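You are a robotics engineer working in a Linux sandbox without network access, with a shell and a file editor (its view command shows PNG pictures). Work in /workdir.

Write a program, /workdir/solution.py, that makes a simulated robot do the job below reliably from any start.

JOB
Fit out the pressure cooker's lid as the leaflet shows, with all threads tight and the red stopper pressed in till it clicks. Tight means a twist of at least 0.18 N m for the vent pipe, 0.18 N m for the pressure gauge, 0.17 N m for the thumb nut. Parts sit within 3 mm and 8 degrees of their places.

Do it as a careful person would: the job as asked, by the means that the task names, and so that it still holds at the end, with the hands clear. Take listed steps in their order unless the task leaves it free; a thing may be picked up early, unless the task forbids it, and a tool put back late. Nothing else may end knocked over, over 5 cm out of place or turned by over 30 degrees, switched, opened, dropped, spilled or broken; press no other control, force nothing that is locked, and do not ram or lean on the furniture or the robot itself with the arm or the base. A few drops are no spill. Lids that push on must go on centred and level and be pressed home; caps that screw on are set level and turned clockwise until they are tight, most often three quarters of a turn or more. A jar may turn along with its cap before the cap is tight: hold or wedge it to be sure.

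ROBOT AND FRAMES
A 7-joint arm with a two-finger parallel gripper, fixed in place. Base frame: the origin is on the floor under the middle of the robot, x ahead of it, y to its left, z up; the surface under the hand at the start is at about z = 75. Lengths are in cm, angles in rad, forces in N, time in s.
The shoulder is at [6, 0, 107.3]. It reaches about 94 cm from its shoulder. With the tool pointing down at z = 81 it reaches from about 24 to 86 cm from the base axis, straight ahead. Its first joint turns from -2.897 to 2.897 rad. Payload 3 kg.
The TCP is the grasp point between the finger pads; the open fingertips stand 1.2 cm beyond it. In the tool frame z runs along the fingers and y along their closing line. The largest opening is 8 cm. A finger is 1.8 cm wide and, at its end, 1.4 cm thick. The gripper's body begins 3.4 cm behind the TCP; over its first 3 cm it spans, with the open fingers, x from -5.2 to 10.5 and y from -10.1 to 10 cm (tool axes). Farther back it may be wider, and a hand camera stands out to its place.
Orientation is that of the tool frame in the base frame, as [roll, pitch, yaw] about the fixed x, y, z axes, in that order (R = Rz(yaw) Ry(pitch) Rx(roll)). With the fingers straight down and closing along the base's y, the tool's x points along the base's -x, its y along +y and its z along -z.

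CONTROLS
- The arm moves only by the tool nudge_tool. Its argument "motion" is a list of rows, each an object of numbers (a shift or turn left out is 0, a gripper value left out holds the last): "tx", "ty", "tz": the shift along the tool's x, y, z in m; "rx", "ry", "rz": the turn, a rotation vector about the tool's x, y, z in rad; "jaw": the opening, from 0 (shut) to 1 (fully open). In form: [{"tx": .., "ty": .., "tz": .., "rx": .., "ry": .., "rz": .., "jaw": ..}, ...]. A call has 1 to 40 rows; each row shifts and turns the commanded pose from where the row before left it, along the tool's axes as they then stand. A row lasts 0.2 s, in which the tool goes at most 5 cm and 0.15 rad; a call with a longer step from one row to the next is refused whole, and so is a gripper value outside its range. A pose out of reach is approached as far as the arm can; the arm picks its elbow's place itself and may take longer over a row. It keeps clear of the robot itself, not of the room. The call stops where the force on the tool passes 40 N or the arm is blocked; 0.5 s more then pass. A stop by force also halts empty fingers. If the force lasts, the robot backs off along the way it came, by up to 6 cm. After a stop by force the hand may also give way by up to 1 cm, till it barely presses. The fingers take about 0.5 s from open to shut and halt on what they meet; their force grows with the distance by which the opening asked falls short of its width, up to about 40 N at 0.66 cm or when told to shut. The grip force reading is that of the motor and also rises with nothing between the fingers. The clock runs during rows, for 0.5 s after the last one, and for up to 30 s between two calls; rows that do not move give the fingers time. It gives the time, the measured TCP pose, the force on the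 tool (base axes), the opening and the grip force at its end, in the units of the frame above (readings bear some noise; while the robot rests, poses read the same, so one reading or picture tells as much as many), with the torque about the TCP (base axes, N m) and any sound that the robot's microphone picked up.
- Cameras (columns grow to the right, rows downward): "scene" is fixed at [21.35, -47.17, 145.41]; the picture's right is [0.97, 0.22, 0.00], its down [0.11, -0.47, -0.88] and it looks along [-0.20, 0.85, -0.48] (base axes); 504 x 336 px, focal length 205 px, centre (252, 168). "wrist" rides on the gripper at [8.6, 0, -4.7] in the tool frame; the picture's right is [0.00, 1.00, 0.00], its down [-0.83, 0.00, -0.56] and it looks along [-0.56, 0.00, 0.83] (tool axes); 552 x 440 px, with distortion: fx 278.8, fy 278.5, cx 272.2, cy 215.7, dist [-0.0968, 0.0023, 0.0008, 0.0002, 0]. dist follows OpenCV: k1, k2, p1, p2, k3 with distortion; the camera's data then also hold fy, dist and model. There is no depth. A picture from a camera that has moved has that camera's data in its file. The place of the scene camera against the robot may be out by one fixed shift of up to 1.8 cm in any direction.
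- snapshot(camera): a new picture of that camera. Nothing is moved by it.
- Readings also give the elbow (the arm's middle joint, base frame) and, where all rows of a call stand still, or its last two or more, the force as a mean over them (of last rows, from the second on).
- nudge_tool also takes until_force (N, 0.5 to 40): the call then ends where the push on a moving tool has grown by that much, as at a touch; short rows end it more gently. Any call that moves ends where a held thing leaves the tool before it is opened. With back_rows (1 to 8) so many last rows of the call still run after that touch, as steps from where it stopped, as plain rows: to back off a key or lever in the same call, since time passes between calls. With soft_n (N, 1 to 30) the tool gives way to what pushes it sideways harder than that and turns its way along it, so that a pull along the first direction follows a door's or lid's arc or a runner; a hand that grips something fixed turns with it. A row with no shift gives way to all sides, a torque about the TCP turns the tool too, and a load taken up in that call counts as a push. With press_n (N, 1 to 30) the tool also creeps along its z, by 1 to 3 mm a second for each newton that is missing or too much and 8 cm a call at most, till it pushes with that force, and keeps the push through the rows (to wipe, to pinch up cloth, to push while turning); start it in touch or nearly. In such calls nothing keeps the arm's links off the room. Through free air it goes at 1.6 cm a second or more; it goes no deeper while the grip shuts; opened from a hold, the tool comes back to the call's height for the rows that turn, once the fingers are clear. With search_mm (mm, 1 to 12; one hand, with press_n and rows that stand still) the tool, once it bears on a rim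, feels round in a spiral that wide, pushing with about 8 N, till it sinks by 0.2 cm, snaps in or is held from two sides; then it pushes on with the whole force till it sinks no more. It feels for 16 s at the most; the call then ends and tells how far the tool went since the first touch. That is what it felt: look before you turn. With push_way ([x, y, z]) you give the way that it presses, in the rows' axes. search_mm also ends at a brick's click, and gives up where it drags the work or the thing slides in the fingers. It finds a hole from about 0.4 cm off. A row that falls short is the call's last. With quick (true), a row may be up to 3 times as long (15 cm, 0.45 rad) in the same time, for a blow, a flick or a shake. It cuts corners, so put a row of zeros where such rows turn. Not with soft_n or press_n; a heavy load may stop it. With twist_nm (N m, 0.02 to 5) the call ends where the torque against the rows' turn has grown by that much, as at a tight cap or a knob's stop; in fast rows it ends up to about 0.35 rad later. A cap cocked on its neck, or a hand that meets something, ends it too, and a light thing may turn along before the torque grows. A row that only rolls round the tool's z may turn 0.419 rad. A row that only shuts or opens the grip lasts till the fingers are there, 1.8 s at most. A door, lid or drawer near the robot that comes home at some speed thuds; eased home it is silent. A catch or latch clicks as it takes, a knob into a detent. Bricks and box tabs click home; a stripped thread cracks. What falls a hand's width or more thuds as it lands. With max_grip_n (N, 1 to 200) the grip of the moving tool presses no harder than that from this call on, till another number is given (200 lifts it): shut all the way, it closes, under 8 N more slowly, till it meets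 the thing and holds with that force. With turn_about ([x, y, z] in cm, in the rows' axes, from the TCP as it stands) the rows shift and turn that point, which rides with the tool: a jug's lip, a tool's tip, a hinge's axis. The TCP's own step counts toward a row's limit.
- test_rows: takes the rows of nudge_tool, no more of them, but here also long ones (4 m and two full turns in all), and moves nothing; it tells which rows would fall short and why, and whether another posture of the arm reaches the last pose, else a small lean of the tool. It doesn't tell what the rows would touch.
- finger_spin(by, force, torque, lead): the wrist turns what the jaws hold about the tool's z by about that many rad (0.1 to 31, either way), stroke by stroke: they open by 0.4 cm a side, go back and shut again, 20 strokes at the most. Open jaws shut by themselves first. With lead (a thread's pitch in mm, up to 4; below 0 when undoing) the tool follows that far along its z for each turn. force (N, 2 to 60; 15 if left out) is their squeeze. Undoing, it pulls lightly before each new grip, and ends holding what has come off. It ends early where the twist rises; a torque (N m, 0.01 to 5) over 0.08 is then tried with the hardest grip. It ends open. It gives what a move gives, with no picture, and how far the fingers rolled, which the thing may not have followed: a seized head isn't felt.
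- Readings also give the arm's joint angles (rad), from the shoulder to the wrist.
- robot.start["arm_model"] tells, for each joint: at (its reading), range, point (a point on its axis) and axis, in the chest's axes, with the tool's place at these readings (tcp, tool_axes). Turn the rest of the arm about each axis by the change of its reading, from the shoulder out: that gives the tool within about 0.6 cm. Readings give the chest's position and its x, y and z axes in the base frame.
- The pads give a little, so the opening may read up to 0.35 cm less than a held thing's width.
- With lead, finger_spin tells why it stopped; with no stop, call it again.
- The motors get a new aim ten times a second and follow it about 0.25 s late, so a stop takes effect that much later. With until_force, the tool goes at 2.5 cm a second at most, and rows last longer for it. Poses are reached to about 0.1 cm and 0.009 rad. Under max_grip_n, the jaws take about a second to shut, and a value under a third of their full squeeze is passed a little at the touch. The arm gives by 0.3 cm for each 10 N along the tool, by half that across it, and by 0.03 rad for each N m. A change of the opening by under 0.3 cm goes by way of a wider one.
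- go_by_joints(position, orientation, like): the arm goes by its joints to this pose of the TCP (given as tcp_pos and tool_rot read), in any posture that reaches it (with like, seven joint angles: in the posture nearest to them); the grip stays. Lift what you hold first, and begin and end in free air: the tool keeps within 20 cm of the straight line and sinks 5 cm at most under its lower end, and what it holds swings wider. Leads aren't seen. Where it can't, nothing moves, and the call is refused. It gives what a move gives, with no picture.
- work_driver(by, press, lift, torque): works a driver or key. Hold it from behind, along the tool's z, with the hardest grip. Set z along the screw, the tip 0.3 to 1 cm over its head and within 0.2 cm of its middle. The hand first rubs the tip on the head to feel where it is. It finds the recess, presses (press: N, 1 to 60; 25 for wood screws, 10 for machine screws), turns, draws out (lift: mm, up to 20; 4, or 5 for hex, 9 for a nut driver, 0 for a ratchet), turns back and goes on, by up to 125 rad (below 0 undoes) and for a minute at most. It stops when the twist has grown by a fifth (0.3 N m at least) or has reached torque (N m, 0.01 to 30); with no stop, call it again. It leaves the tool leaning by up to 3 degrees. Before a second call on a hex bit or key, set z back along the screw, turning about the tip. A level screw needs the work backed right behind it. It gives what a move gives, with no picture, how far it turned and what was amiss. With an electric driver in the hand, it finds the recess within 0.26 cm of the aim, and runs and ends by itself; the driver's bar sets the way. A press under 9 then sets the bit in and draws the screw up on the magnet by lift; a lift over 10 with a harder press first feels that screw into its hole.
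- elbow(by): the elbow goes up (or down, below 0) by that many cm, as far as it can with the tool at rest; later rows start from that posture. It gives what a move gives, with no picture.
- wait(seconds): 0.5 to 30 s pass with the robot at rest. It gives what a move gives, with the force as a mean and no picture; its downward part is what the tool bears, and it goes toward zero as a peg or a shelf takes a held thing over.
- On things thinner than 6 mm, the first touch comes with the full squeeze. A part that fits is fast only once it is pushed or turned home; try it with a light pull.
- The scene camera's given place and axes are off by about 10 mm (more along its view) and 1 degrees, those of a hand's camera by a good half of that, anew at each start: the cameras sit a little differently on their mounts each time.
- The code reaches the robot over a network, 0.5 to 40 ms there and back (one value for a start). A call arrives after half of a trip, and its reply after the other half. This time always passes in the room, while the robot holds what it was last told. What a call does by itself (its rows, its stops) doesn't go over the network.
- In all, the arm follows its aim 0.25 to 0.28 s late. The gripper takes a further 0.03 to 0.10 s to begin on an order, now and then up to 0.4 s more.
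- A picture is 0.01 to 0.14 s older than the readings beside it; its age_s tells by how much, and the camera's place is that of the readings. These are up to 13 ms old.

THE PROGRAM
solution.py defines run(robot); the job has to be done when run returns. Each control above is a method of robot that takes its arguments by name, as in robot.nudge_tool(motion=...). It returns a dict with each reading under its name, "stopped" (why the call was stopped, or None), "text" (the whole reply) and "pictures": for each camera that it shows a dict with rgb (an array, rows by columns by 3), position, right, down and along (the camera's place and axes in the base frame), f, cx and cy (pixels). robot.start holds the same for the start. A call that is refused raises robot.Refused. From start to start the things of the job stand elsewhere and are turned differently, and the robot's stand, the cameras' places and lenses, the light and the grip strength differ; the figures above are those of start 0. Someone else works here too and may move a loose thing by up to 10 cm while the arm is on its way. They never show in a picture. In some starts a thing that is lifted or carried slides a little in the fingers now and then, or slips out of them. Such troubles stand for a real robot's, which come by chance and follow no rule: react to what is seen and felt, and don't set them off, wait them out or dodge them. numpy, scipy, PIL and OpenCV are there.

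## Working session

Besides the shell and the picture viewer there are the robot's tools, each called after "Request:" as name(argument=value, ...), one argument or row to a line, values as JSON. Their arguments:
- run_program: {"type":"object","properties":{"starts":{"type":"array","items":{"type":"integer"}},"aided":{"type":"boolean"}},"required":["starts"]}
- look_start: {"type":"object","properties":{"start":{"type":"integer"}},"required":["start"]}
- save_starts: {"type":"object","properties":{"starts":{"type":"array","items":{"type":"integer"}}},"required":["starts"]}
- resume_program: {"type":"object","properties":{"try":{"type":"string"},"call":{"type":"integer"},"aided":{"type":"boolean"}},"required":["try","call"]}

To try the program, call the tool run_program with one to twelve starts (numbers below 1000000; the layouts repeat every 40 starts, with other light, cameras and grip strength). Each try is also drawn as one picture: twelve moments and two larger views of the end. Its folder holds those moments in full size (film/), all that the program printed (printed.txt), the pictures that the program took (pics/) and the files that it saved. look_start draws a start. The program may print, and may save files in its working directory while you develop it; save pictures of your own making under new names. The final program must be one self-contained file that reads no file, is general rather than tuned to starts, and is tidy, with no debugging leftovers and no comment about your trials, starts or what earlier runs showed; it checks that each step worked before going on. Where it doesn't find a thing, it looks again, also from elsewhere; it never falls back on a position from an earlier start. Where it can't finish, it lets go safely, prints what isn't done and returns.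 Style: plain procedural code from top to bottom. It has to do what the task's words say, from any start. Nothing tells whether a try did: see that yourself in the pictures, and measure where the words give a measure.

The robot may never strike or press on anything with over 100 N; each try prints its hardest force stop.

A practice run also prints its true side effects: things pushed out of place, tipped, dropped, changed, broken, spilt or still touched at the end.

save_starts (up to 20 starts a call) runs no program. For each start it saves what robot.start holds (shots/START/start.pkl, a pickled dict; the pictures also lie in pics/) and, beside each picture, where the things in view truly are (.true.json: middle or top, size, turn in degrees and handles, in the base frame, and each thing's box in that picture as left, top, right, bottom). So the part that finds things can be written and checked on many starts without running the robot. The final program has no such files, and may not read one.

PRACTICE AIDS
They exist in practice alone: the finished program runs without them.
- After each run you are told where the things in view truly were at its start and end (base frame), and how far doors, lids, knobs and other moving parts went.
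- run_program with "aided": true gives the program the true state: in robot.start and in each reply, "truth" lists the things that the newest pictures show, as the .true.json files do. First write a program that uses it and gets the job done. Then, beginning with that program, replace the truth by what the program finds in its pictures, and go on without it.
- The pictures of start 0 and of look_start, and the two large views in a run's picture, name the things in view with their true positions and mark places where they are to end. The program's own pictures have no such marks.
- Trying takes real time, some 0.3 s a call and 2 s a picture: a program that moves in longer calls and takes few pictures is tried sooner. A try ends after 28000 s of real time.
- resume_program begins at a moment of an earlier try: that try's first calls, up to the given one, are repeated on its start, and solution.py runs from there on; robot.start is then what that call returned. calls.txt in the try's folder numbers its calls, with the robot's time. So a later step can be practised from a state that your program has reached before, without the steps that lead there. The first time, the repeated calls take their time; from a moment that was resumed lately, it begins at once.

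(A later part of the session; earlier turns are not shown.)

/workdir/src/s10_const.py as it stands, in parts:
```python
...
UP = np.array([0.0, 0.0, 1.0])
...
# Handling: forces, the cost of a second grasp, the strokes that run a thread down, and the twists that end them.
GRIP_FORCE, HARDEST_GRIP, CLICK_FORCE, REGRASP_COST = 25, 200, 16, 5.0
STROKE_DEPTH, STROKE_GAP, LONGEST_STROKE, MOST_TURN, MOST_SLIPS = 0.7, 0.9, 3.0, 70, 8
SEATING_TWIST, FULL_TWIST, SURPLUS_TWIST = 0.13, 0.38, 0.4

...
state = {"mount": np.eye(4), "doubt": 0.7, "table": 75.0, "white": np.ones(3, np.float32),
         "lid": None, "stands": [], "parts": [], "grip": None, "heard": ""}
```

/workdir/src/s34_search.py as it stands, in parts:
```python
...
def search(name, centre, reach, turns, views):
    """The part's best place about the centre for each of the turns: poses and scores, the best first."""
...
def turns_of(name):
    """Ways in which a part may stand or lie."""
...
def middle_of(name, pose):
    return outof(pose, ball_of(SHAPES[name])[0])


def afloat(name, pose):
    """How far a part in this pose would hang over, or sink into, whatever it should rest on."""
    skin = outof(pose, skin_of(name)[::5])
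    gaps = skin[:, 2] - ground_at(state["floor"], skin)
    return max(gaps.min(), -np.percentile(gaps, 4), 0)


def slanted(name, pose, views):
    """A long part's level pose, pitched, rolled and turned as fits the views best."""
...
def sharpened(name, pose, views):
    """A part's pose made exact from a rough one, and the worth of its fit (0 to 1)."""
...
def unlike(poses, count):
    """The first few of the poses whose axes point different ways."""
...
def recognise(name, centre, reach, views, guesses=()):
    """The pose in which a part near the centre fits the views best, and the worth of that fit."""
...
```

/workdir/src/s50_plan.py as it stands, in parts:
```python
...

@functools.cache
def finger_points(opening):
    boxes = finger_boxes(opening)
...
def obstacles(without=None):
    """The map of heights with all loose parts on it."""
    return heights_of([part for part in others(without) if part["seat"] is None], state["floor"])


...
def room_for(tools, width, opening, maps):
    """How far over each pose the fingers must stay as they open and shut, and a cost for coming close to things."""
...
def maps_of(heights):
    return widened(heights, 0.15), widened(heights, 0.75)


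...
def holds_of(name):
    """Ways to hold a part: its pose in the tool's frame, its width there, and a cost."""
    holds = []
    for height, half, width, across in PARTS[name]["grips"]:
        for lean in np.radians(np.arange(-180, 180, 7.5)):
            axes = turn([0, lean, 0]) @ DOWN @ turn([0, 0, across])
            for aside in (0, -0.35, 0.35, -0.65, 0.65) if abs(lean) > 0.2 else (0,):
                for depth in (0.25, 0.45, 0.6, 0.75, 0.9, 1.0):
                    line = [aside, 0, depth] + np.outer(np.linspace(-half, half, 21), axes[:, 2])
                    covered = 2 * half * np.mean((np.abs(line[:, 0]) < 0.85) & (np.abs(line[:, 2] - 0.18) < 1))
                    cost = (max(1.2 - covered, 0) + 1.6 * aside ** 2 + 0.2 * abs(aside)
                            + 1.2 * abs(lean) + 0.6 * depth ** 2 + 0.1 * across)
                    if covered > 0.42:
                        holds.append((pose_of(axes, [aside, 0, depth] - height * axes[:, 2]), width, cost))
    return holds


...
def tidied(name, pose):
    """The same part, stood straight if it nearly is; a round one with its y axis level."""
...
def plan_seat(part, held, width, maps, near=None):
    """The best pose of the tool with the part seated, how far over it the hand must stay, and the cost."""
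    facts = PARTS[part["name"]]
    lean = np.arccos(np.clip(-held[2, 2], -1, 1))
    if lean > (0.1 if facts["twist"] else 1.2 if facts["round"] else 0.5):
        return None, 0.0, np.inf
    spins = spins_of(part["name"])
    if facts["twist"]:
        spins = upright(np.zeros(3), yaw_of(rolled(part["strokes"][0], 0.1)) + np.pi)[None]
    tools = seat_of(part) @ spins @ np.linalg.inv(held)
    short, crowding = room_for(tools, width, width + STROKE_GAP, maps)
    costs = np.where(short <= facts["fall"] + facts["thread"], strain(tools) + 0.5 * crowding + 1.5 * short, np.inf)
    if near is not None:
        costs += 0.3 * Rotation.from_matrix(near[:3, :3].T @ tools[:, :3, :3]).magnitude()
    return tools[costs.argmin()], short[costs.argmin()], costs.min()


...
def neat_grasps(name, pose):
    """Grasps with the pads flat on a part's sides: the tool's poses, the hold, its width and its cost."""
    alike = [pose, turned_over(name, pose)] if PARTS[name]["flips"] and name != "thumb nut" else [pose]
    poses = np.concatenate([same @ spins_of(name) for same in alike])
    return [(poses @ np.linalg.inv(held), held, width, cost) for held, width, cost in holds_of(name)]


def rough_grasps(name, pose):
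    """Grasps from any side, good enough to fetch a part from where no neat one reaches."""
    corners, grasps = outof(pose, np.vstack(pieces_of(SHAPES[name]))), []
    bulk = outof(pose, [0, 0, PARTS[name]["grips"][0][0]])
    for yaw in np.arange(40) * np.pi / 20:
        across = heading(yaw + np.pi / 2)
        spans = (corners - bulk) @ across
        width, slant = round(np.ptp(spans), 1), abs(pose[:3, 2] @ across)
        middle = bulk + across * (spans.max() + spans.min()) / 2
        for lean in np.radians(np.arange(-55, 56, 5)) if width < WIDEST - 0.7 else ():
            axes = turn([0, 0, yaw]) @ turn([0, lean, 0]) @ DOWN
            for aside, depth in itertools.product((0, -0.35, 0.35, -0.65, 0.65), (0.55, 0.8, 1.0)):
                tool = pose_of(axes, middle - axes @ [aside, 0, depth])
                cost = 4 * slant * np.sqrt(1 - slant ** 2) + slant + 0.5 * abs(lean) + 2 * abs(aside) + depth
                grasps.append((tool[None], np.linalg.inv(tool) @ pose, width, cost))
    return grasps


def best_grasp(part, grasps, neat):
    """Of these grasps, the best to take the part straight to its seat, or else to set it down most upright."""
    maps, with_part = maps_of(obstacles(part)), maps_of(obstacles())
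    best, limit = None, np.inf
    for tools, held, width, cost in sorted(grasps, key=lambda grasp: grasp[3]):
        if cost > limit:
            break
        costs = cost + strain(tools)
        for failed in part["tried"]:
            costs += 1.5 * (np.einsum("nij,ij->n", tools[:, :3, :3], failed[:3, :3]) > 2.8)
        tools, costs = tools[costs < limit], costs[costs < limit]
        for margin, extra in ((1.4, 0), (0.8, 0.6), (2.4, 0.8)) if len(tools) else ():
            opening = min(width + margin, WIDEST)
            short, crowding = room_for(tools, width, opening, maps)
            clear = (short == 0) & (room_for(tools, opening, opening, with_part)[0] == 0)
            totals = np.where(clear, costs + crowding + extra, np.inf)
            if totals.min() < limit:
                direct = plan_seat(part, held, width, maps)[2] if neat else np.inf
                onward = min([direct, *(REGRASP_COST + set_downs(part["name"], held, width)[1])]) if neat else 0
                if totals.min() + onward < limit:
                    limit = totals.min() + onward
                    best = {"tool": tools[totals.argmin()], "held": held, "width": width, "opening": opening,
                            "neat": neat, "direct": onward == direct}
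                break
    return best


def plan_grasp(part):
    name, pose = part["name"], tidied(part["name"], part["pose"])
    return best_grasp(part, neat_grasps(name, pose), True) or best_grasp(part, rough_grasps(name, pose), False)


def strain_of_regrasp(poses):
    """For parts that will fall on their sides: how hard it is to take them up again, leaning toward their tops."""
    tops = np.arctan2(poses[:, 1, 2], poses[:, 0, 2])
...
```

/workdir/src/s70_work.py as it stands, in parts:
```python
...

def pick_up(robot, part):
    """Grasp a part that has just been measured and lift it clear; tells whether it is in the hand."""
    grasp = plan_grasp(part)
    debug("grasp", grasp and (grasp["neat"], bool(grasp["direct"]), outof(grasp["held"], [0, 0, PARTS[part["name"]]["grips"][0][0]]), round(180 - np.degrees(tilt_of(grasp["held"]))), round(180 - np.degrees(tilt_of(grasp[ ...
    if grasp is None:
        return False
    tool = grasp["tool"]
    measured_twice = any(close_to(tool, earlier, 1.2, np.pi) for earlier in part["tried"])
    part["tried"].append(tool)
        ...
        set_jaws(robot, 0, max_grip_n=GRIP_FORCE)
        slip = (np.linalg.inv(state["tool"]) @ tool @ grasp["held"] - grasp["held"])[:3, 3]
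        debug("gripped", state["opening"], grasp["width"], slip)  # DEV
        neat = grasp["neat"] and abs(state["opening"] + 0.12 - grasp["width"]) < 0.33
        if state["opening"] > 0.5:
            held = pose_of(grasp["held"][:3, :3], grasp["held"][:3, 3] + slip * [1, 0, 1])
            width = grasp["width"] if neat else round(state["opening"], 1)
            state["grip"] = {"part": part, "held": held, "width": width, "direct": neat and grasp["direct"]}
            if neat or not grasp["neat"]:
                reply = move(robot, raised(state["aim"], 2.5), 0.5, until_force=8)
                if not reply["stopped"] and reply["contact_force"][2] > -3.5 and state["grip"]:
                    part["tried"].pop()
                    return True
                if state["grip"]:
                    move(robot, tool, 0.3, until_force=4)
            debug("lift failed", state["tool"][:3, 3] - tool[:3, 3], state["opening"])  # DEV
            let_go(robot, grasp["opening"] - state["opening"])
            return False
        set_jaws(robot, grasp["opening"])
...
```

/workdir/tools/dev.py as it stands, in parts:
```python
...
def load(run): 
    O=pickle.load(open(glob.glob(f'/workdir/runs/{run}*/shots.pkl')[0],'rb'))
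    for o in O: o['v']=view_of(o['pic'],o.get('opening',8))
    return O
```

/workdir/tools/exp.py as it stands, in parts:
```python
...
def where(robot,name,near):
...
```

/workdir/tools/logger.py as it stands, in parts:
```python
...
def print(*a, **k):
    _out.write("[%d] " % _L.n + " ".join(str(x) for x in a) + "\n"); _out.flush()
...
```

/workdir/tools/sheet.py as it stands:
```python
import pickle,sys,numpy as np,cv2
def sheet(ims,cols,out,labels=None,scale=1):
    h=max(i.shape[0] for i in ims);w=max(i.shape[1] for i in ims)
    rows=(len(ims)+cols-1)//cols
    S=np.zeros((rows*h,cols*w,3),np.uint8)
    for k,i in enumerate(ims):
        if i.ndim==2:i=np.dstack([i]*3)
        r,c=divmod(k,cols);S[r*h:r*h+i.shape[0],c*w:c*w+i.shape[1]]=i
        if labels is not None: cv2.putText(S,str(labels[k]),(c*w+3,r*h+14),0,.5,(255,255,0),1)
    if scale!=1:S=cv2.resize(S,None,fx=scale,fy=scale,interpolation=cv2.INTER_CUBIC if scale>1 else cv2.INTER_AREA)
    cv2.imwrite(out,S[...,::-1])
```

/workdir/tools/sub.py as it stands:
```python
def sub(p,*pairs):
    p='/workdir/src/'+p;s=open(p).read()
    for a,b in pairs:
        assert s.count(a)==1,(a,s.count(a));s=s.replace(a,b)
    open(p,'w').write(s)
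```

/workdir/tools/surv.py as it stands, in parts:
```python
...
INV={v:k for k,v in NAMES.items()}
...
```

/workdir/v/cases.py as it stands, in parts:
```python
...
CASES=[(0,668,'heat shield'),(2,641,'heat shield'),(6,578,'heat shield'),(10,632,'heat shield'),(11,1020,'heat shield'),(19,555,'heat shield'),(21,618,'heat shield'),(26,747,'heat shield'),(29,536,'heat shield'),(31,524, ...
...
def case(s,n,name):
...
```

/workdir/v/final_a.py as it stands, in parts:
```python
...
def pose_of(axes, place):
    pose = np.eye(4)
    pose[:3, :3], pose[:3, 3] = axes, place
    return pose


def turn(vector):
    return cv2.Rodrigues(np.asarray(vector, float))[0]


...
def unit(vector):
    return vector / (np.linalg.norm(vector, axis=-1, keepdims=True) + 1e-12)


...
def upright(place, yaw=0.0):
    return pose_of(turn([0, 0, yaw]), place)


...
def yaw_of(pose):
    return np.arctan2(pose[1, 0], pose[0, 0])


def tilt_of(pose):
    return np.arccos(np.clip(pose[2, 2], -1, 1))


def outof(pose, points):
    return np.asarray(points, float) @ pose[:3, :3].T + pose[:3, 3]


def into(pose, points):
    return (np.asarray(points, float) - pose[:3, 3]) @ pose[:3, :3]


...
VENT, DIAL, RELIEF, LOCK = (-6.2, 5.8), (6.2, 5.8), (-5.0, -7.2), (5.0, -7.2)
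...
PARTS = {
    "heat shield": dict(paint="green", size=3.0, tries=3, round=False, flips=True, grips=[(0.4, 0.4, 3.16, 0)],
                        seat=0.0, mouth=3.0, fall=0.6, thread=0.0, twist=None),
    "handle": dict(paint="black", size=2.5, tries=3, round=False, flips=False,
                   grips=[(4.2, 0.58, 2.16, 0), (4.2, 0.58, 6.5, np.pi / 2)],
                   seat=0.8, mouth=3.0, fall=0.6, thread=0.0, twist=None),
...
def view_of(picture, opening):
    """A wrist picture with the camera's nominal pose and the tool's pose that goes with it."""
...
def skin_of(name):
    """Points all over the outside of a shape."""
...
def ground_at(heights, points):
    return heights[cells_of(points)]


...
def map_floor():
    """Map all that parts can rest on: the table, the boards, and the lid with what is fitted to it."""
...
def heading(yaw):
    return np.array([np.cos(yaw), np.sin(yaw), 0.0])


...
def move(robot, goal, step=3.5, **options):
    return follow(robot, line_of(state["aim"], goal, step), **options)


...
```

View /workdir/v/cases.png

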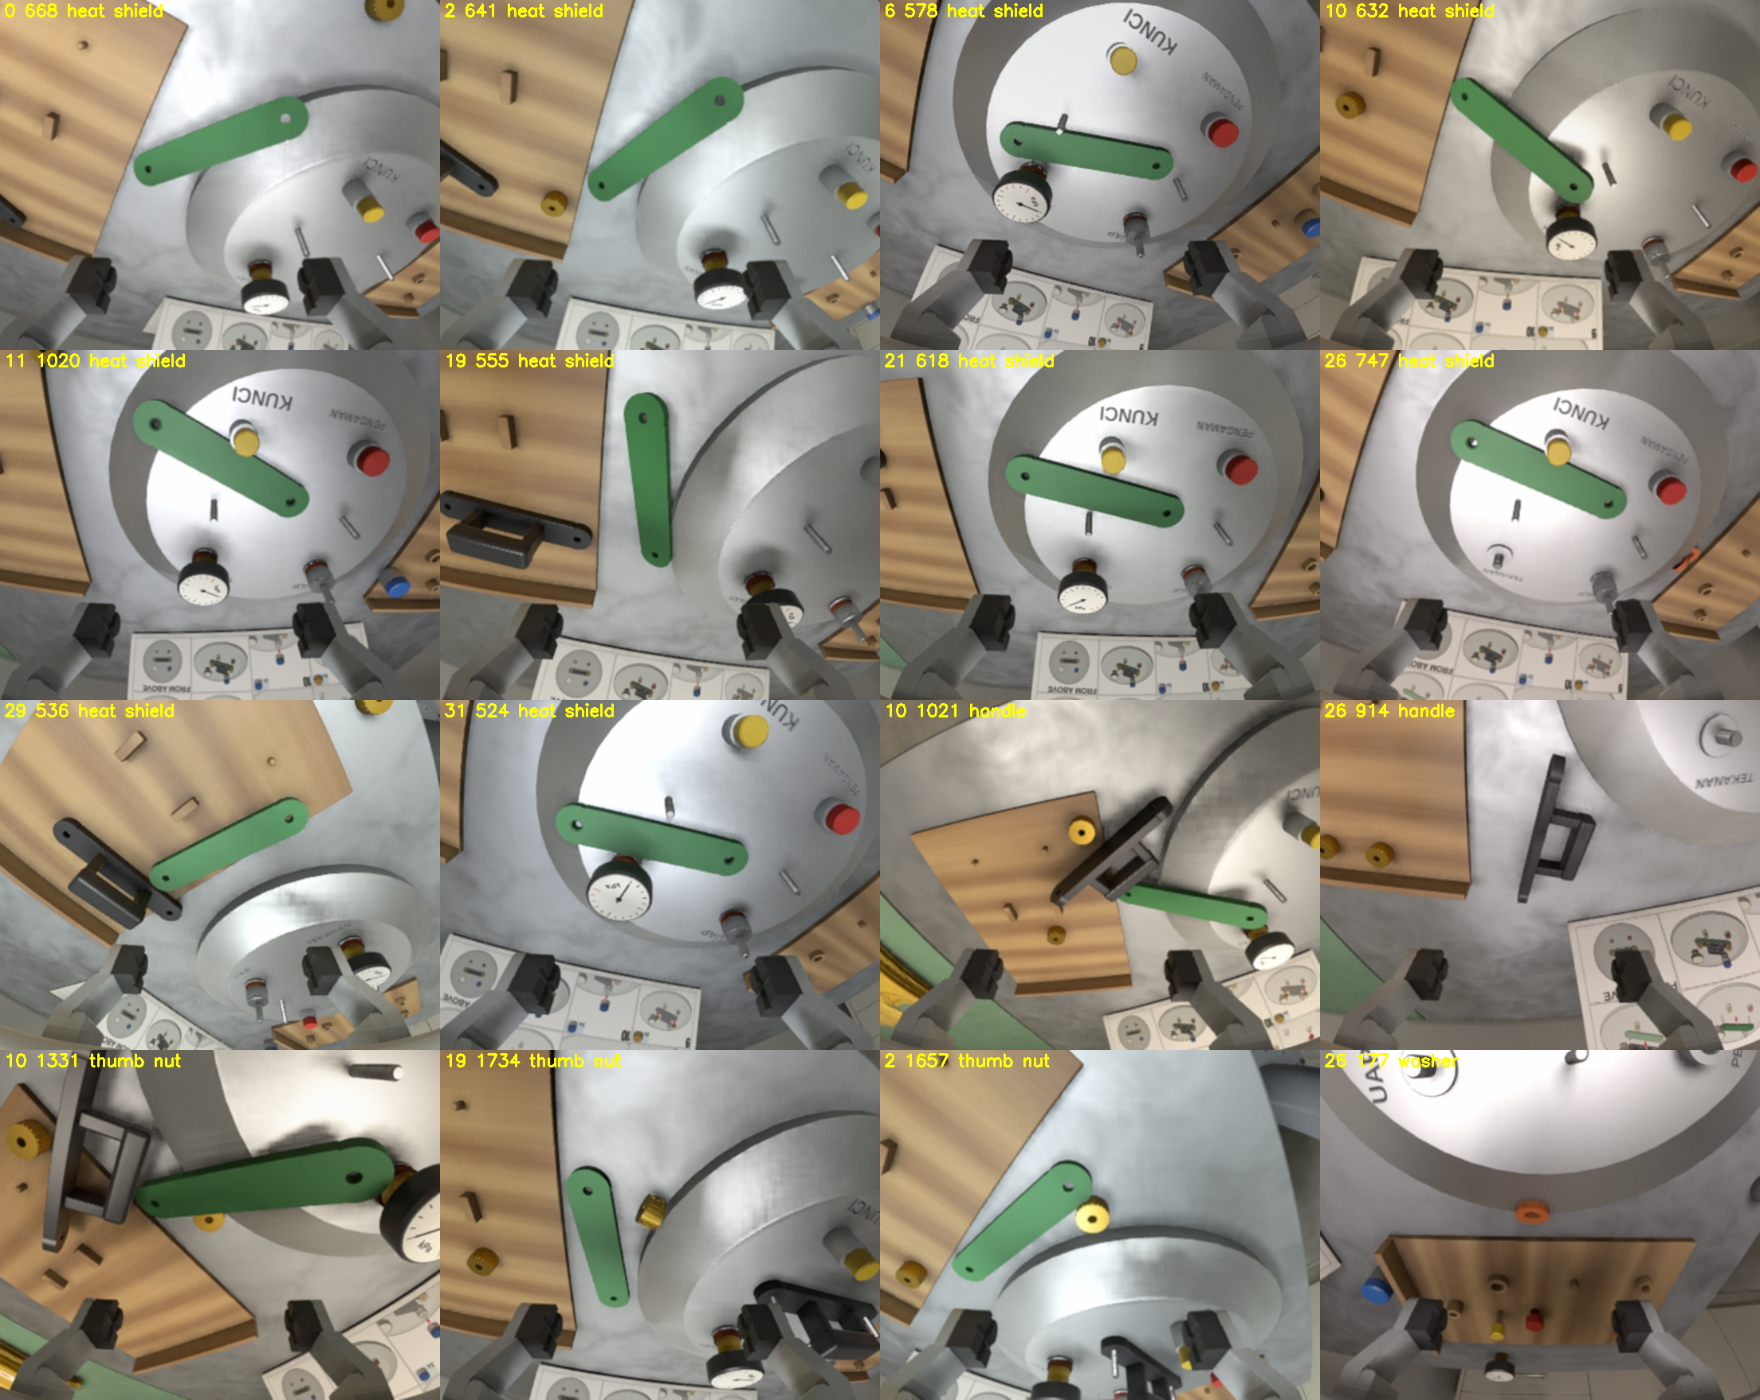

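```bash
cd /workdir && cp -r src v/src_before_A && python - <<'E'
exec(open('tools/sub.py').read())
sub('s50_plan.py',
('''                    if covered > 0.42:
                        holds.append((pose_of(axes, [aside, 0, depth] - height * axes[:, 2]), width, cost))
    return holds
''','''                    held = pose_of(axes, [aside, 0, depth] - height * axes[:, 2])
                    offsets = OFF_CENTRE if name == "heat shield" and not aside else (0,)
                    if covered > 0.42:
                        holds += [(held @ upright([x, 0, 0]), width, cost + 0.4 * abs(x)) for x in offsets]
    return holds
'''),
('''    if lean > (0.1 if facts["twist"] else 1.2 if facts["round"] else 0.5):
        return None''','''    off_centre = np.hypot(*into(held, np.zeros(3))[:2]) > 1.4
    if off_centre or lean > (0.1 if facts["twist"] else 1.2 if facts["round"] else 0.5):
        return None'''),
('''def best_grasp(part, grasps, neat):''','''def best_grasp(part, grasps, neat, graze=0.0):'''),
('''            clear = (short == 0) & (room_for(tools, opening, opening, with_part)[0] == 0)
            totals = np.where(clear, costs + crowding + extra, np.inf)
''','''            short = np.maximum(short, room_for(tools, opening, opening, with_part)[0])
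            totals = np.where(short <= graze, costs + crowding + extra + 10 * short, np.inf)
'''),
('''def plan_grasp(part):
    name, pose = part["name"], tidied(part["name"], part["pose"])
    return best_grasp(part, neat_grasps(name, pose), True) or best_grasp(part, rough_grasps(name, pose), False)
''','''def plan_grasp(part):
    """A neat grasp, else a rough one, else a neat one for which a fingertip may have to touch the ground."""
    name, pose = part["name"], tidied(part["name"], part["pose"])
    neat = neat_grasps(name, pose)
    return (best_grasp(part, neat, True) or best_grasp(part, rough_grasps(name, pose), False)
            or best_grasp(part, neat, True, 0.3))
'''))
sub('s10_const.py',('''GRIP_FORCE, HARDEST_GRIP, CLICK_FORCE, REGRASP_COST = 25, 200, 16, 5.0
''','''GRIP_FORCE, HARDEST_GRIP, CLICK_FORCE, REGRASP_COST = 25, 200, 16, 5.0
OFF_CENTRE = (0, -1.5, 1.5, -3, 3, -4.5, 4.5, -6, 6)
'''))
E
cat > v/t_grasp.py <<'E'
import time,sys
exec(open('/workdir/v/cases.py').read().split("if __name__")[0])
np.set_printoptions(precision=2,suppress=True,linewidth=200)
for s,n,name in CASES[int(sys.argv[1])::2]:
    if name in('handle','thumb nut'): continue
    part,vs,V=case(s,n,name);part['tried']=[]
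    for p in state['parts']: p.setdefault('fast',False)
    t=[t for v in vs for t in v['truth'] if t['name']==INV[name]]
    t=min(t,key=lambda t:np.linalg.norm(middle_of(name,part['pose'])-t['centre'])) if part['pose'] is not None else t[0]
    t0=time.time();pose,w=recognise(name,np.array(t['centre']),2.0,vs);part['pose']=pose;t1=time.time()
    g=plan_grasp(part)
    out=None
    if g:
        sh=room_for(g['tool'][None],g['width'],g['opening'],maps_of(obstacles(part)))[0]
        out=(g['neat'],bool(g['direct']),into(g['held'],np.zeros(3)),round(180-np.degrees(tilt_of(g['tool']))),g['opening'],sh)
    print(s,n,name,'worth %.2f'%w,'err %.2f'%np.linalg.norm(middle_of(name,pose)-t['centre']),'tilt',round(np.degrees(tilt_of(pose))),t['tilt'],'afloat %.2f'%afloat(name,pose),out,'%.0f %.0f'%(t1-t0,time.time()-t1),flush=True)
E
export OMP_NUM_THREADS=1 OPENBLAS_NUM_THREADS=1; (python v/t_grasp.py 0 > v/o0.txt 2>&1 &) ; python v/t_grasp.py 1 > v/o1.txt 2>&1; sleep 20; cat v/o0.txt v/o1.txt
```

```text
0 668 heat shield worth 0.77 err 0.12 tilt 28 28 afloat 0.00 (True, False, array([-4.5,  0. ,  1.4]), 28, 4.5600000000000005, array([0.])) 3 9
6 578 heat shield worth 0.76 err 0.04 tilt 0 0 afloat 0.00 (True, True, array([0.13, 0.  , 1.39]), 8, 4.5600000000000005, array([0.])) 2 1
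11 1020 heat shield worth 0.69 err 0.06 tilt 1 180 afloat 0.01 (True, False, array([3. , 0. , 1.4]), 0, 4.5600000000000005, array([0.])) 2 9
2 641 heat shield worth 0.78 err 0.10 tilt 27 28 afloat 0.00 (True, False, array([-6. ,  0. ,  1.4]), 27, 4.5600000000000005, array([0.])) 3 8bash:  8839 Killed                     python v/t_grasp.py 1 > v/o1.txt 2>&1
```

```bash
cd /workdir && sleep 30; cat v/o0.txt; free -m; pkill -f t_grasp; cat > v/mkcases.py <<'E'
exec(open('/workdir/tools/dev.py').read())
import json,sys
def views_at(run,n,count=3):
    L=[json.loads(l) for l in open(f'{run}/log.jsonl')]
    snaps=[l for l in L if l['call']=='snapshot' and l['args'].get('camera')=='wrist']
    files=sorted(glob.glob(f'{run}/pics/*_wrist.json'),key=lambda f:int(f.split('/')[-1].split('_')[0]))
    V=[]
    for f,l in [(f,l) for f,l in zip(files,[L[0]]+snaps) if l['n']<=n][-count:]:
        p=json.load(open(f));p['rgb']=cv2.imread(f[:-4]+'png')[...,::-1].copy()
        v=view_of(p,l.get('opening') or 8.0);v['truth']=l.get('truth') or [];v['rgb']=p['rgb'];v['n']=l['n'];V.append(v)
    return V
def case(s,n,name,tr='025',count=3):
    run=f'/workdir/data/{tr}_start{s}'
    fs=sorted(glob.glob(run+'/state_*.pkl'));ns=[int(f[-8:-4]) for f in fs]
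    k=min(i for i,m in enumerate(ns) if m>=n) if ns[-1]>=n else len(ns)-1
    state.update(pickle.load(open(fs[k],'rb')));map_floor()
    for p in state['parts']: p.setdefault('fast',False)
    part=[p for p in state['parts'] if p['name']==name and p['seat'] is None and not p.get('enough')]
    return part[0],views_at(run,n,count),None
INV={'washer':'fibre washer','weight':'valve weight','handle':'lid handle','gauge':'pressure gauge','stopper':'safety stopper','heat shield':'heat shield','thumb nut':'thumb nut','lock pin':'lock pin','vent pipe':'vent pipe'}
CASES=[(0,668,'heat shield'),(2,641,'heat shield'),(6,578,'heat shield'),(10,632,'heat shield'),(11,1020,'heat shield'),(19,555,'heat shield'),(21,618,'heat shield'),(26,747,'heat shield'),(29,536,'heat shield'),(31,524,'heat shield'),(10,1021,'handle'),(26,914,'handle'),(10,1331,'thumb nut'),(19,1734,'thumb nut'),(2,1657,'thumb nut'),(26,177,'washer')]
np.set_printoptions(precision=2,suppress=True,linewidth=200)
E
sed -i "s#exec(open('/workdir/v/cases.py').read().split(\"if __name__\")\[0\])#exec(open('/workdir/v/mkcases.py').read())#" v/t_grasp.py; head -3 v/t_grasp.py
export OMP_NUM_THREADS=1 OPENBLAS_NUM_THREADS=1; python v/t_grasp.py 0 > v/o0.txt 2>&1 & python v/t_grasp.py 1 > v/o1.txt 2>&1; wait; cat v/o0.txt v/o1.txt
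```

```text
0 668 heat shield worth 0.77 err 0.12 tilt 28 28 afloat 0.00 (True, False, array([-4.5,  0. ,  1.4]), 28, 4.5600000000000005, array([0.])) 3 9
6 578 heat shield worth 0.76 err 0.04 tilt 0 0 afloat 0.00 (True, True, array([0.13, 0.  , 1.39]), 8, 4.5600000000000005, array([0.])) 2 1
11 1020 heat shield worth 0.69 err 0.06 tilt 1 180 afloat 0.01 (True, False, array([3. , 0. , 1.4]), 0, 4.5600000000000005, array([0.])) 2 9
21 618 heat shield worth 0.75 err 0.12 tilt 0 0 afloat 0.04 (True, False, array([3. , 0. , 1.3]), 0, 4.5600000000000005, array([0.])) 2 10
29 536 heat shield worth 0.75 err 0.03 tilt 1 0 afloat 0.18 (True, False, array([-3. ,  0. ,  1.3]), 0, 4.5600000000000005, array([0.])) 2 7
               total        used        free      shared  buff/cache   available
Mem:            3984         372        3276          13         580        3612
Swap:              0           0           0
import time,sys
exec(open('/workdir/v/mkcases.py').read())
np.set_printoptions(precision=2,suppress=True,linewidth=200)
0 668 heat shield worth 0.77 err 0.12 tilt 28 28 afloat 0.00 (True, False, array([-4.5,  0. ,  1.4]), 28, 4.5600000000000005, array([0.])) 2 8
6 578 heat shield worth 0.76 err 0.04 tilt 0 0 afloat 0.00 (True, True, array([0.13, 0.  , 1.39]), 8, 4.5600000000000005, array([0.])) 2 1
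11 1020 heat shield worth 0.69 err 0.06 tilt 1 180 afloat 0.01 (True, False, array([3. , 0. , 1.4]), 0, 4.5600000000000005, array([0.])) 2 10
21 618 heat shield worth 0.75 err 0.12 tilt 0 0 afloat 0.04 (True, False, array([3. , 0. , 1.3]), 0, 4.5600000000000005, array([0.])) 2 11
29 536 heat shield worth 0.75 err 0.03 tilt 1 0 afloat 0.18 (True, False, array([-3. ,  0. ,  1.3]), 0, 4.5600000000000005, array([0.])) 2 8
2 641 heat shield worth 0.78 err 0.10 tilt 27 28 afloat 0.00 (True, False, array([-6. ,  0. ,  1.4]), 27, 4.5600000000000005, array([0.])) 2 8
10 632 heat shield worth 0.46 err 0.53 tilt 19 24 afloat 0.36 (True, False, array([-1.63,  0.  ,  1.39]), 26, 4.5600000000000005, array([0.])) 6 10
19 555 heat shield worth 0.76 err 0.09 tilt 27 28 afloat 0.00 None 2 26
26 747 heat shield worth 0.69 err 0.10 tilt 0 180 afloat 0.02 (True, False, array([3. , 0. , 1.3]), 0, 4.5600000000000005, array([0.])) 2 10
31 524 heat shield worth 0.50 err 0.21 tilt 154 180 afloat 0.55 (False, False, array([ 0.64,  0.16, -0.39]), 0, 8.0, array([0.])) 6 18
26 177 washer worth 0.76 err 0.11 tilt 29 28 afloat 0.07 (True, True, array([0. , 0. , 1.3]), 29, 4.0, array([0.1])) 1 56
```

```bash
cd /workdir && python - <<'E'
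exec(open('tools/sub.py').read())
sub('s10_const.py',('''OFF_CENTRE = (0, -1.5, 1.5, -3, 3, -4.5, 4.5, -6, 6)
''',''))
sub('s50_plan.py',
('''@functools.cache
def holds_of(name):''','''def offsets_of(name):
    """How far along itself from its middle a part can be gripped."""
    return np.arange(-6, 6.1, 1.5) if name == "heat shield" else [0]


@functools.cache
def holds_of(name):'''),
('''                    offsets = OFF_CENTRE if name == "heat shield" and not aside else (0,)
                    if covered > 0.42:
                        holds += [(held @ upright([x, 0, 0]), width, cost + 0.4 * abs(x)) for x in offsets]
''','''                    holds += [(held @ upright([along, 0, 0]), width, cost + 0.4 * abs(along))
                              for along in offsets_of(name) if covered > 0.42 and not (aside and along)]
'''),
('''    bulk = outof(pose, [0, 0, PARTS[name]["grips"][0][0]])
    for yaw in np.arange(40) * np.pi / 20:
        across = heading(yaw + np.pi / 2)
''','''    for yaw, along in itertools.product(np.arange(40) * np.pi / 20, offsets_of(name)):
        across, bulk = heading(yaw + np.pi / 2), outof(pose, [along, 0, PARTS[name]["grips"][0][0]])
'''),
('''itertools.product((0, -0.35, 0.35, -0.65, 0.65), (0.55, 0.8, 1.0)):''','''itertools.product((0,) if along else (0, -0.35, 0.35, -0.65, 0.65), (0.55, 0.8, 1.0)):'''),
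('''np.linalg.inv(tool) @ pose, width, cost))''','''np.linalg.inv(tool) @ pose, width, cost + 0.4 * abs(along)))'''))
sub('s34_search.py',
('''def afloat(name, pose):''','''def under_gauge(points):
    """How far each point lies in under the head of the gauge, once that is fitted."""
    local = into(state["lid"], points) - [*DIAL, 0]
    fitted = any(part["name"] == "gauge" and part["fast"] for part in state["parts"])
    return (2.65 - np.hypot(*local[:, :2].T)).clip(0) * (local[:, 2] < 2.9) * fitted


def afloat(name, pose):'''),
('''    gaps = skin[:, 2] - ground_at(state["floor"], skin)
''','''    depths = under_gauge(skin)
    gaps = skin[:, 2] - np.where((depths > 0) & (depths < 1.3), state["lid"][2, 3], ground_at(state["floor"], skin))
'''))
sub('s70_work.py',
('''def pick_up(robot, part):''','''def draw_clear(robot, grip):
    """Slide the held part out from under the gauge's head, if it lies there."""
    skin = outof(state["tool"] @ grip["held"], skin_of(grip["part"]["name"]))
    depths = under_gauge(skin)
    if depths.any():
        outward = unit((skin[depths.argmax()] - outof(state["lid"], [*DIAL, 0])) * [1, 1, 0])
        move(robot, upright(depths.max() * outward + 0.15 * UP) @ state["aim"], 0.3, until_force=4)


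def pick_up(robot, part):'''),
('''            if neat or not grasp["neat"]:
''','''            if neat or not grasp["neat"]:
                draw_clear(robot, state["grip"])
'''))
E
sed -i "s/p.setdefault('fast',False)/p.setdefault('fast',p['seat'] is not None)/" v/mkcases.py v/t_grasp.py
export OMP_NUM_THREADS=1 OPENBLAS_NUM_THREADS=1; python v/t_grasp.py 1 > v/o1.txt 2>&1 &
cat > v/t_c.py <<'E'
exec(open('/workdir/v/mkcases.py').read())
part,vs,_=case(10,632,'heat shield');name='heat shield'
t=[t for v in vs for t in v['truth'] if t['name']==name][0];print(t)
c=np.array(t['centre'])
poses,scores=search(name,c,2.0,turns_of(name),vs)
for p,s in list(zip(poses,scores))[:6]: print('%.2f'%s,middle_of(name,p)-c,np.degrees(yaw_of(p)),p[:3,2])
for p in unlike(poses,5):
    q=slanted(name,p,vs);r,w=sharpened(name,q,vs);print('sl',middle_of(name,q)-c,q[:3,0],q[:3,2],'->',middle_of(name,r)-c,r[:3,0],r[:3,2],'%.2f'%w,afloat(name,r))
    q=slanted(name,r,vs);r,w=sharpened(name,q,vs);print('   again',middle_of(name,q)-c,q[:3,0],q[:3,2],'->',middle_of(name,r)-c,r[:3,0],r[:3,2],'%.2f'%w,afloat(name,r))
E
python v/t_c.py; wait; cat v/o1.txt; grep -n "" data/025_start10/notes.txt | sed -n '/\[6[0-9][0-9]\]/p' | cut -c1-170 | head -20
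```

```text
{'name': 'heat shield', 'centre': [51.3, -10.3, 78.4], 'size': [15.6, 3.2, 0.8], 'yaw': 79.0, 'tilt': 24, 'foot_top_z': [74.8, 82.0]}
0.50 [ 1.12  1.12 -1.2 ] 70.0 [0. 0. 1.]
0.46 [ 1.28  1.92 -1.  ] 65.0 [0. 0. 1.]
0.40 [0.32 0.8  0.  ] 75.0 [0. 0. 1.]
0.39 [ 0.16  0.96 -1.  ] 80.0 [0. 0. 1.]
0.36 [ 0.48  1.28 -1.  ] 70.0 [ 0.94 -0.34  0.  ]
0.32 [0.   0.64 1.2 ] 65.0 [ 0.91 -0.42  0.  ]
sl [ 0.96  0.32 -1.6 ] [0.31 0.94 0.15] [ 0.1  -0.19  0.98] -> [ 0.8   0.19 -1.33] [0.28 0.94 0.19] [-0.05 -0.19  0.98] -0.13 1.5580042756546482
   again [ 0.8   0.19 -1.33] [0.28 0.94 0.19] [-0.05 -0.19  0.98] -> [ 0.8   0.19 -1.33] [0.28 0.94 0.19] [-0.05 -0.19  0.98] -0.12 1.553712001545175
sl [0.16 0.32 0.  ] [0.37 0.93 0.06] [ 0.78 -0.27 -0.56] -> [ 0.47  0.38 -0.3 ] [0.18 0.94 0.29] [ 0.79  0.04 -0.61] 0.06 0.9112631507383241
   again [ 0.15  0.06 -0.3 ] [0.17 0.89 0.43] [ 0.35  0.35 -0.87] -> [ 0.09  0.06 -0.03] [0.17 0.91 0.39] [-0.02  0.4  -0.92] 0.74 0
sl [-0.32  0.96  1.  ] [ 0.59  0.63 -0.51] [ 0.4  -0.78 -0.48] -> [0.04 0.81 1.04] [ 0.52  0.73 -0.43] [ 0.52 -0.68 -0.52] -0.85 2.871898746805846
   again [0.04 0.81 0.44] [ 0.55  0.72 -0.43] [ 0.28 -0.64 -0.72] -> [-0.21  0.76  0.89] [ 0.53  0.75 -0.39] [ 0.21 -0.57 -0.8 ] -0.66 2.5681768941815686
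sl [-0.96 -1.28 -1.6 ] [-0.04  0.67  0.74] [ 0.97 -0.17  0.2 ] -> [-0.25 -0.73 -2.13] [-0.02  0.72  0.69] [ 0.87 -0.32  0.36] -1.21 3.9974395370789426
   again [ 0.23 -0.09 -3.33] [-0.    0.72  0.69] [ 0.93 -0.25  0.27] -> [ 0.1  -0.34 -2.94] [0.01 0.75 0.66] [ 0.89 -0.31  0.33] -1.45 4.634670624505205
sl [-0.8  -3.84 -1.2 ] [0.93 0.28 0.24] [ 0.32 -0.94 -0.15] -> [-1.28 -4.22 -1.5 ] [0.91 0.34 0.24] [ 0.37 -0.92 -0.09] -0.10 0.8170147406625864
   again [-1.92 -4.54 -1.7 ] [0.82 0.28 0.49] [ 0.37 -0.93 -0.08] -> [-2.03 -4.41 -1.64] [0.84 0.29 0.46] [ 0.44 -0.85 -0.28] -0.67 2.274107384998489
2 641 heat shield worth 0.78 err 0.10 tilt 27 28 afloat 0.00 (True, False, array([-6. ,  0. ,  1.4]), 27, 4.5600000000000005, array([0.])) 3 8
10 632 heat shield worth 0.46 err 0.53 tilt 19 24 afloat 0.36 (True, False, array([-1.63,  0.  ,  1.39]), 26, 4.5600000000000005, array([0.])) 7 10
19 555 heat shield worth 0.76 err 0.09 tilt 27 28 afloat 0.00 (False, False, array([-5.98,  0.34,  1.35]), 0, np.float64(4.8), array([0.])) 2 23
26 747 heat shield worth 0.69 err 0.10 tilt 0 180 afloat 0.02 (True, False, array([3. , 0. , 1.3]), 0, 4.5600000000000005, array([0.])) 2 10
31 524 heat shield worth 0.70 err 0.07 tilt 1 180 afloat 0.03 (True, False, array([3.13, 0.  , 1.39]), 8, 4.5600000000000005, array([0.])) 2 10
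26 177 washer worth 0.76 err 0.11 tilt 29 28 afloat 0.07 (True, True, array([0. , 0. , 1.3]), 29, 4.0, array([0.1])) 1 56
214:[603] DROPPED heat shield 0.41 [ 48.3  -14.19  82.17]
215:[603] ===== heat shield t 1477 clock 1147.6
216:[612] close heat shield 0.73 [ 48.31 -14.28  77.73] 14.12
217:[612] CHECK heat shield 2 err 0.08 tilt 14 14 [48.3, -14.3, 77.8] -76.0
218:[612] grasp (True, True, array([0.  , 0.  , 0.75]), 0, 14, 4.56, array([0.43, 5.36]))
219:[616] still there 0.85
220:[618] gripped 3.15 3.16 [ 0.11 -0.05 -0.04]
221:[623] DROPPED heat shield 0.56 [51.61 -9.03 83.99]
222:[623] ===== heat shield t 1534 clock 1188.5
223:[632] close heat shield 0.15 [50.96 -8.17 80.89] 60.62
224:[642] nearby heat shield 0.0
225:[679] leaflet 0.51 [78.6 -7.6] -73.64
226:[679] surveyed for heat shield 0.36
227:[688] close heat shield 0.32 [ 48.17 -48.88  76.49] 95.87
228:[697] nearby heat shield 0.46
```

```bash
cd /workdir && cat > v/t_sl.py <<'E'
exec(open('/workdir/v/mkcases.py').read())
import re,time
C=[]
for run in sorted(glob.glob('/workdir/data/025_start*')):
    s=int(run.split('start')[1]);N=open(run+'/notes.txt').read().split('\n')
    for l in N:
        m=re.match(r'\[(\d+)\] close (heat shield|handle) (\S+) \[(.*)\]',l)
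        if m: C.append((s,int(m[1]),m[2],float(m[3]),np.array(m[4].split(),float)))
old=slanted
def new(name, pose, views):
    """A long part's level pose, rolled, pitched and turned as fits the views best."""
    for spans, counts in (((0, 0.6, 0.24), (0, 4, 3)), ((0.6, 0, 0), (4, 0, 0)), ((0.12, 0.1, 0.04), (1, 1, 1))):
        ways = np.array([pose[:3, 0], unit(np.cross(UP, pose[:3, 0])), UP])
        angles = [np.linspace(-span, span, 2 * count + 1) for span, count in zip(spans, counts)]
        turns = [turn(yaw * UP) @ turn(pitch * ways[1]) @ turn(roll * ways[0]) @ pose[:3, :3] for roll, pitch, yaw in itertools.product(*angles)]
        pose = search(name, middle_of(name, pose), 1.5, turns, views)[0][0]
    return pose
for s,n,name,w0,place in C[int(sys.argv[1])::2]:
    try: part,vs,_=case(s,n,name)
    except IndexError: continue
    t=[t for v in vs for t in v['truth'] if t['name']==INV[name]]
    if not t: continue
    t=t[0];c=np.array(t['centre'])
    if np.linalg.norm(c-place)>6 or (abs((t['tilt']+45)%90-45)<6 and w0>0.6): continue
    rng=np.random.default_rng(n);c0=c+rng.uniform(-1,1,3)*[1.2,1.2,.9]
    out=[]
    for slanted in (old,new):
        t0=time.time();pose,w=recognise(name,c0,2.0,vs);out.append('%.2f err %.2f tilt %d %.0fs'%(w,np.linalg.norm(middle_of(name,pose)-c),np.degrees(tilt_of(pose)),time.time()-t0))
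    print(s,n,name,t['tilt'],'was',w0,'|',*[o+' |' for o in out],flush=True)
E
export OMP_NUM_THREADS=1 OPENBLAS_NUM_THREADS=1; timeout 550 python v/t_sl.py 0 > v/o0.txt 2>&1 & timeout 550 python v/t_sl.py 1 > v/o1.txt 2>&1; wait; cat v/o0.txt v/o1.txt
```

```text
0 623 heat shield 28 was 0.76 | 0.76 err 0.11 tilt 27 2s | 0.76 err 0.11 tilt 27 2s |
0 641 heat shield 28 was 0.77 | 0.65 err 0.18 tilt 20 2s | 0.65 err 0.18 tilt 20 2s |
0 659 heat shield 28 was 0.76 | 0.68 err 0.16 tilt 20 2s | 0.68 err 0.16 tilt 20 2s |
0 677 heat shield 28 was 0.77 | 0.72 err 0.13 tilt 23 2s | 0.72 err 0.13 tilt 23 2s |
0 695 heat shield 28 was 0.78 | 0.78 err 0.16 tilt 27 6s | 0.78 err 0.16 tilt 27 10s |
0 713 heat shield 28 was 0.78 | 0.77 err 0.12 tilt 26 2s | 0.77 err 0.12 tilt 26 2s |
0 844 handle 23 was 0.56 | 0.56 err 0.13 tilt 23 8s | 0.56 err 0.13 tilt 23 13s |
0 881 handle 76 was 0.65 | 0.65 err 0.05 tilt 76 4s | 0.65 err 0.05 tilt 76 4s |
10 612 heat shield 14 was 0.73 | 0.73 err 0.07 tilt 14 6s | 0.73 err 0.07 tilt 14 10s |
10 862 handle 93 was 0.3 | 0.64 err 0.13 tilt 92 4s | 0.64 err 0.13 tilt 92 4s |
10 942 handle 101 was 0.27 | 0.63 err 0.12 tilt 100 4s | 0.63 err 0.12 tilt 100 4s |
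10 1021 handle 97 was 0.66 | 0.66 err 0.05 tilt 96 4s | 0.66 err 0.05 tilt 96 4s |
10 1039 handle 97 was 0.61 | 0.61 err 0.06 tilt 97 4s | 0.61 err 0.06 tilt 97 4s |
10 1057 handle 97 was 0.62 | 0.62 err 0.04 tilt 97 4s | 0.62 err 0.04 tilt 97 4s |
10 1075 handle 97 was 0.62 | 0.62 err 0.05 tilt 97 4s | 0.62 err 0.05 tilt 97 4s |
10 1093 handle 97 was 0.61 | 0.61 err 0.06 tilt 97 8s | 0.61 err 0.06 tilt 97 13s |
10 1111 handle 97 was 0.63 | 0.63 err 0.05 tilt 97 4s | 0.63 err 0.05 tilt 97 4s |
11 861 heat shield 22 was 0.74 | 0.74 err 0.08 tilt 22 6s | 0.74 err 0.08 tilt 22 10s |
11 892 heat shield 9 was 0.74 | 0.60 err 0.13 tilt 159 6s | 0.73 err 0.06 tilt 8 10s |
11 1146 handle 15 was 0.66 | 0.66 err 0.05 tilt 14 8s | 0.66 err 0.05 tilt 14 14s |
19 526 heat shield 28 was 0.25 | 0.75 err 0.11 tilt 27 6s | 0.75 err 0.11 tilt 27 10s |
19 555 heat shield 28 was 0.76 | 0.76 err 0.09 tilt 26 6s | 0.76 err 0.09 tilt 26 11s |
19 575 heat shield 28 was 0.76 | 0.76 err 0.08 tilt 27 2s | 0.76 err 0.08 tilt 27 3s |
19 595 heat shield 28 was 0.77 | 0.77 err 0.09 tilt 27 7s | 0.77 err 0.09 tilt 27 11s |
19 615 heat shield 28 was 0.77 | 0.77 err 0.10 tilt 27 7s | 0.77 err 0.10 tilt 27 11s |
19 635 heat shield 28 was 0.78 | 0.78 err 0.09 tilt 27 7s | 0.78 err 0.09 tilt 27 12s |
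19 653 heat shield 28 was 0.76 | 0.76 err 0.09 tilt 27 6s | 0.76 err 0.09 tilt 27 11s |
19 681 handle 46 was 0.59 | 0.64 err 0.02 tilt 46 9s | 0.64 err 0.02 tilt 46 15s |
2 596 heat shield 28 was 0.79 | 0.79 err 0.10 tilt 28 7s | 0.79 err 0.10 tilt 28 12s |
2 614 heat shield 28 was 0.77 | 0.77 err 0.09 tilt 27 3s | 0.77 err 0.09 tilt 27 3s |
2 632 heat shield 28 was 0.78 | 0.78 err 0.10 tilt 27 3s | 0.78 err 0.10 tilt 27 3s |
2 650 heat shield 28 was 0.77 | 0.77 err 0.09 tilt 28 3s | 0.77 err 0.09 tilt 28 3s |
2 668 heat shield 28 was 0.77 | 0.77 err 0.08 tilt 28 3s | 0.77 err 0.08 tilt 28 3s |
2 686 heat shield 28 was 0.76 | 0.73 err 0.10 tilt 25 3s | 0.73 err 0.10 tilt 25 3s |
2 918 handle 0 was 0.37 | 0.37 err 0.06 tilt 0 10s | 0.37 err 0.06 tilt 0 16s |
2 954 handle 6 was 0.68 | 0.68 err 0.10 tilt 6 5s | 0.68 err 0.10 tilt 6 5s |
21 580 heat shield 17 was 0.74 | 0.66 err 0.08 tilt 153 7s | 0.74 err 0.06 tilt 17 12s |
21 762 handle 12 was 0.66 | 0.66 err 0.05 tilt 12 10s | 0.66 err 0.05 tilt 12 16s |
21 798 handle 114 was 0.23 | 0.19 err 1.47 tilt 89 10s | 0.71 err 0.07 tilt 113 15s |
21 838 handle 93 was 0.14 | 0.62 err 0.07 tilt 92 4s | 0.62 err 0.07 tilt 92 4s |
26 710 heat shield 22 was 0.32 | 0.36 err 1.89 tilt 18 7s | 0.74 err 0.16 tilt 21 11s |
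29 665 handle 93 was 0.27 | 0.67 err 0.04 tilt 92 4s | 0.67 err 0.04 tilt 92 4s |
0 605 heat shield 28 was 0.14 | 0.62 err 0.10 tilt 13 2s | 0.62 err 0.10 tilt 13 2s |
0 632 heat shield 28 was 0.77 | 0.77 err 0.11 tilt 27 6s | 0.81 err 0.11 tilt 152 10s |
0 650 heat shield 28 was 0.77 | 0.64 err 0.20 tilt 18 2s | 0.64 err 0.20 tilt 18 2s |
0 668 heat shield 28 was 0.77 | 0.77 err 0.12 tilt 27 6s | 0.81 err 0.13 tilt 152 10s |
0 686 heat shield 28 was 0.76 | 0.76 err 0.10 tilt 27 6s | 0.79 err 0.10 tilt 152 10s |
0 704 heat shield 28 was 0.77 | 0.60 err 0.20 tilt 18 2s | 0.60 err 0.20 tilt 18 2s |
0 722 heat shield 28 was 0.77 | 0.77 err 0.12 tilt 27 6s | 0.81 err 0.13 tilt 152 10s |
0 749 handle 65 was 0.62 | 0.62 err 0.09 tilt 65 4s | 0.62 err 0.09 tilt 65 4s |
0 826 handle 23 was 0.25 | 0.20 err 1.33 tilt 178 8s | 0.52 err 0.13 tilt 23 14s |
0 863 handle 76 was 0.34 | 0.66 err 0.02 tilt 76 4s | 0.66 err 0.02 tilt 76 4s |
10 592 heat shield 14 was 0.74 | 0.74 err 0.02 tilt 14 6s | 0.74 err 0.02 tilt 14 10s |
10 632 heat shield 24 was 0.15 | 0.10 err 4.08 tilt 78 6s | 0.71 err 0.10 tilt 23 10s |
10 962 handle 101 was 0.59 | 0.59 err 0.11 tilt 101 8s | 0.59 err 0.11 tilt 101 13s |
10 1030 handle 97 was 0.62 | 0.62 err 0.05 tilt 97 8s | 0.62 err 0.05 tilt 97 13s |
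10 1048 handle 97 was 0.62 | 0.62 err 0.04 tilt 97 4s | 0.62 err 0.04 tilt 97 4s |
10 1066 handle 97 was 0.62 | 0.62 err 0.05 tilt 97 9s | 0.62 err 0.05 tilt 97 13s |
10 1084 handle 97 was 0.62 | 0.62 err 0.06 tilt 97 4s | 0.62 err 0.06 tilt 97 4s |
10 1102 handle 97 was 0.63 | 0.63 err 0.06 tilt 97 4s | 0.63 err 0.06 tilt 97 4s |
10 1120 handle 97 was 0.63 | 0.62 err 0.04 tilt 97 4s | 0.62 err 0.04 tilt 97 4s |
11 597 heat shield 22 was 0.36 | 0.19 err 1.29 tilt 13 7s | 0.75 err 0.07 tilt 22 11s |
11 880 heat shield 9 was 0.59 | 0.55 err 0.50 tilt 4 7s | 0.73 err 0.02 tilt 8 11s |
11 911 heat shield 0 was 0.27 | 0.73 err 0.03 tilt 0 3s | 0.73 err 0.03 tilt 0 3s |
19 508 heat shield 20 was 0.75 | 0.59 err 0.13 tilt 152 7s | 0.75 err 0.04 tilt 19 12s |
19 545 heat shield 28 was 0.77 | 0.77 err 0.10 tilt 27 3s | 0.77 err 0.10 tilt 27 3s |
19 565 heat shield 28 was 0.77 | 0.77 err 0.08 tilt 26 7s | 0.77 err 0.08 tilt 26 12s |
19 585 heat shield 28 was 0.78 | 0.78 err 0.11 tilt 27 3s | 0.78 err 0.11 tilt 27 2s |
19 605 heat shield 28 was 0.77 | 0.77 err 0.10 tilt 27 3s | 0.77 err 0.10 tilt 27 3s |
19 625 heat shield 28 was 0.77 | 0.77 err 0.09 tilt 27 7s | 0.77 err 0.09 tilt 27 12s |
19 644 heat shield 28 was 0.77 | 0.77 err 0.10 tilt 27 7s | 0.77 err 0.10 tilt 27 12s |
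19 770 handle 106 was 0.6 | 0.60 err 0.10 tilt 105 9s | 0.60 err 0.10 tilt 105 16s |
19 850 handle 93 was 0.3 | 0.67 err 0.07 tilt 92 5s | 0.67 err 0.07 tilt 92 5s |
2 605 heat shield 28 was 0.78 | 0.66 err 0.16 tilt 20 3s | 0.66 err 0.16 tilt 20 3s |
2 623 heat shield 28 was 0.76 | 0.76 err 0.09 tilt 27 3s | 0.76 err 0.09 tilt 27 3s |
2 641 heat shield 28 was 0.78 | 0.78 err 0.10 tilt 27 3s | 0.78 err 0.10 tilt 27 3s |
2 659 heat shield 28 was 0.77 | 0.77 err 0.09 tilt 28 3s | 0.77 err 0.09 tilt 28 3s |
2 677 heat shield 28 was 0.77 | 0.76 err 0.08 tilt 27 3s | 0.76 err 0.08 tilt 27 3s |
2 695 heat shield 28 was 0.76 | 0.76 err 0.10 tilt 27 3s | 0.76 err 0.10 tilt 27 3s |
2 722 handle 69 was 0.52 | 0.64 err 0.09 tilt 69 4s | 0.64 err 0.09 tilt 69 5s |
2 764 handle 0 was 0.38 | 0.38 err 0.06 tilt 0 10s | 0.38 err 0.06 tilt 0 16s |
21 561 heat shield 16 was 0.73 | 0.33 err 1.74 tilt 109 7s | 0.73 err 0.11 tilt 15 12s |
21 600 heat shield 17 was 0.68 | 0.68 err 0.09 tilt 149 7s | 0.79 err 0.08 tilt 163 12s |
21 744 handle 47 was 0.63 | 0.63 err 0.13 tilt 47 9s | 0.63 err 0.13 tilt 47 13s |
```

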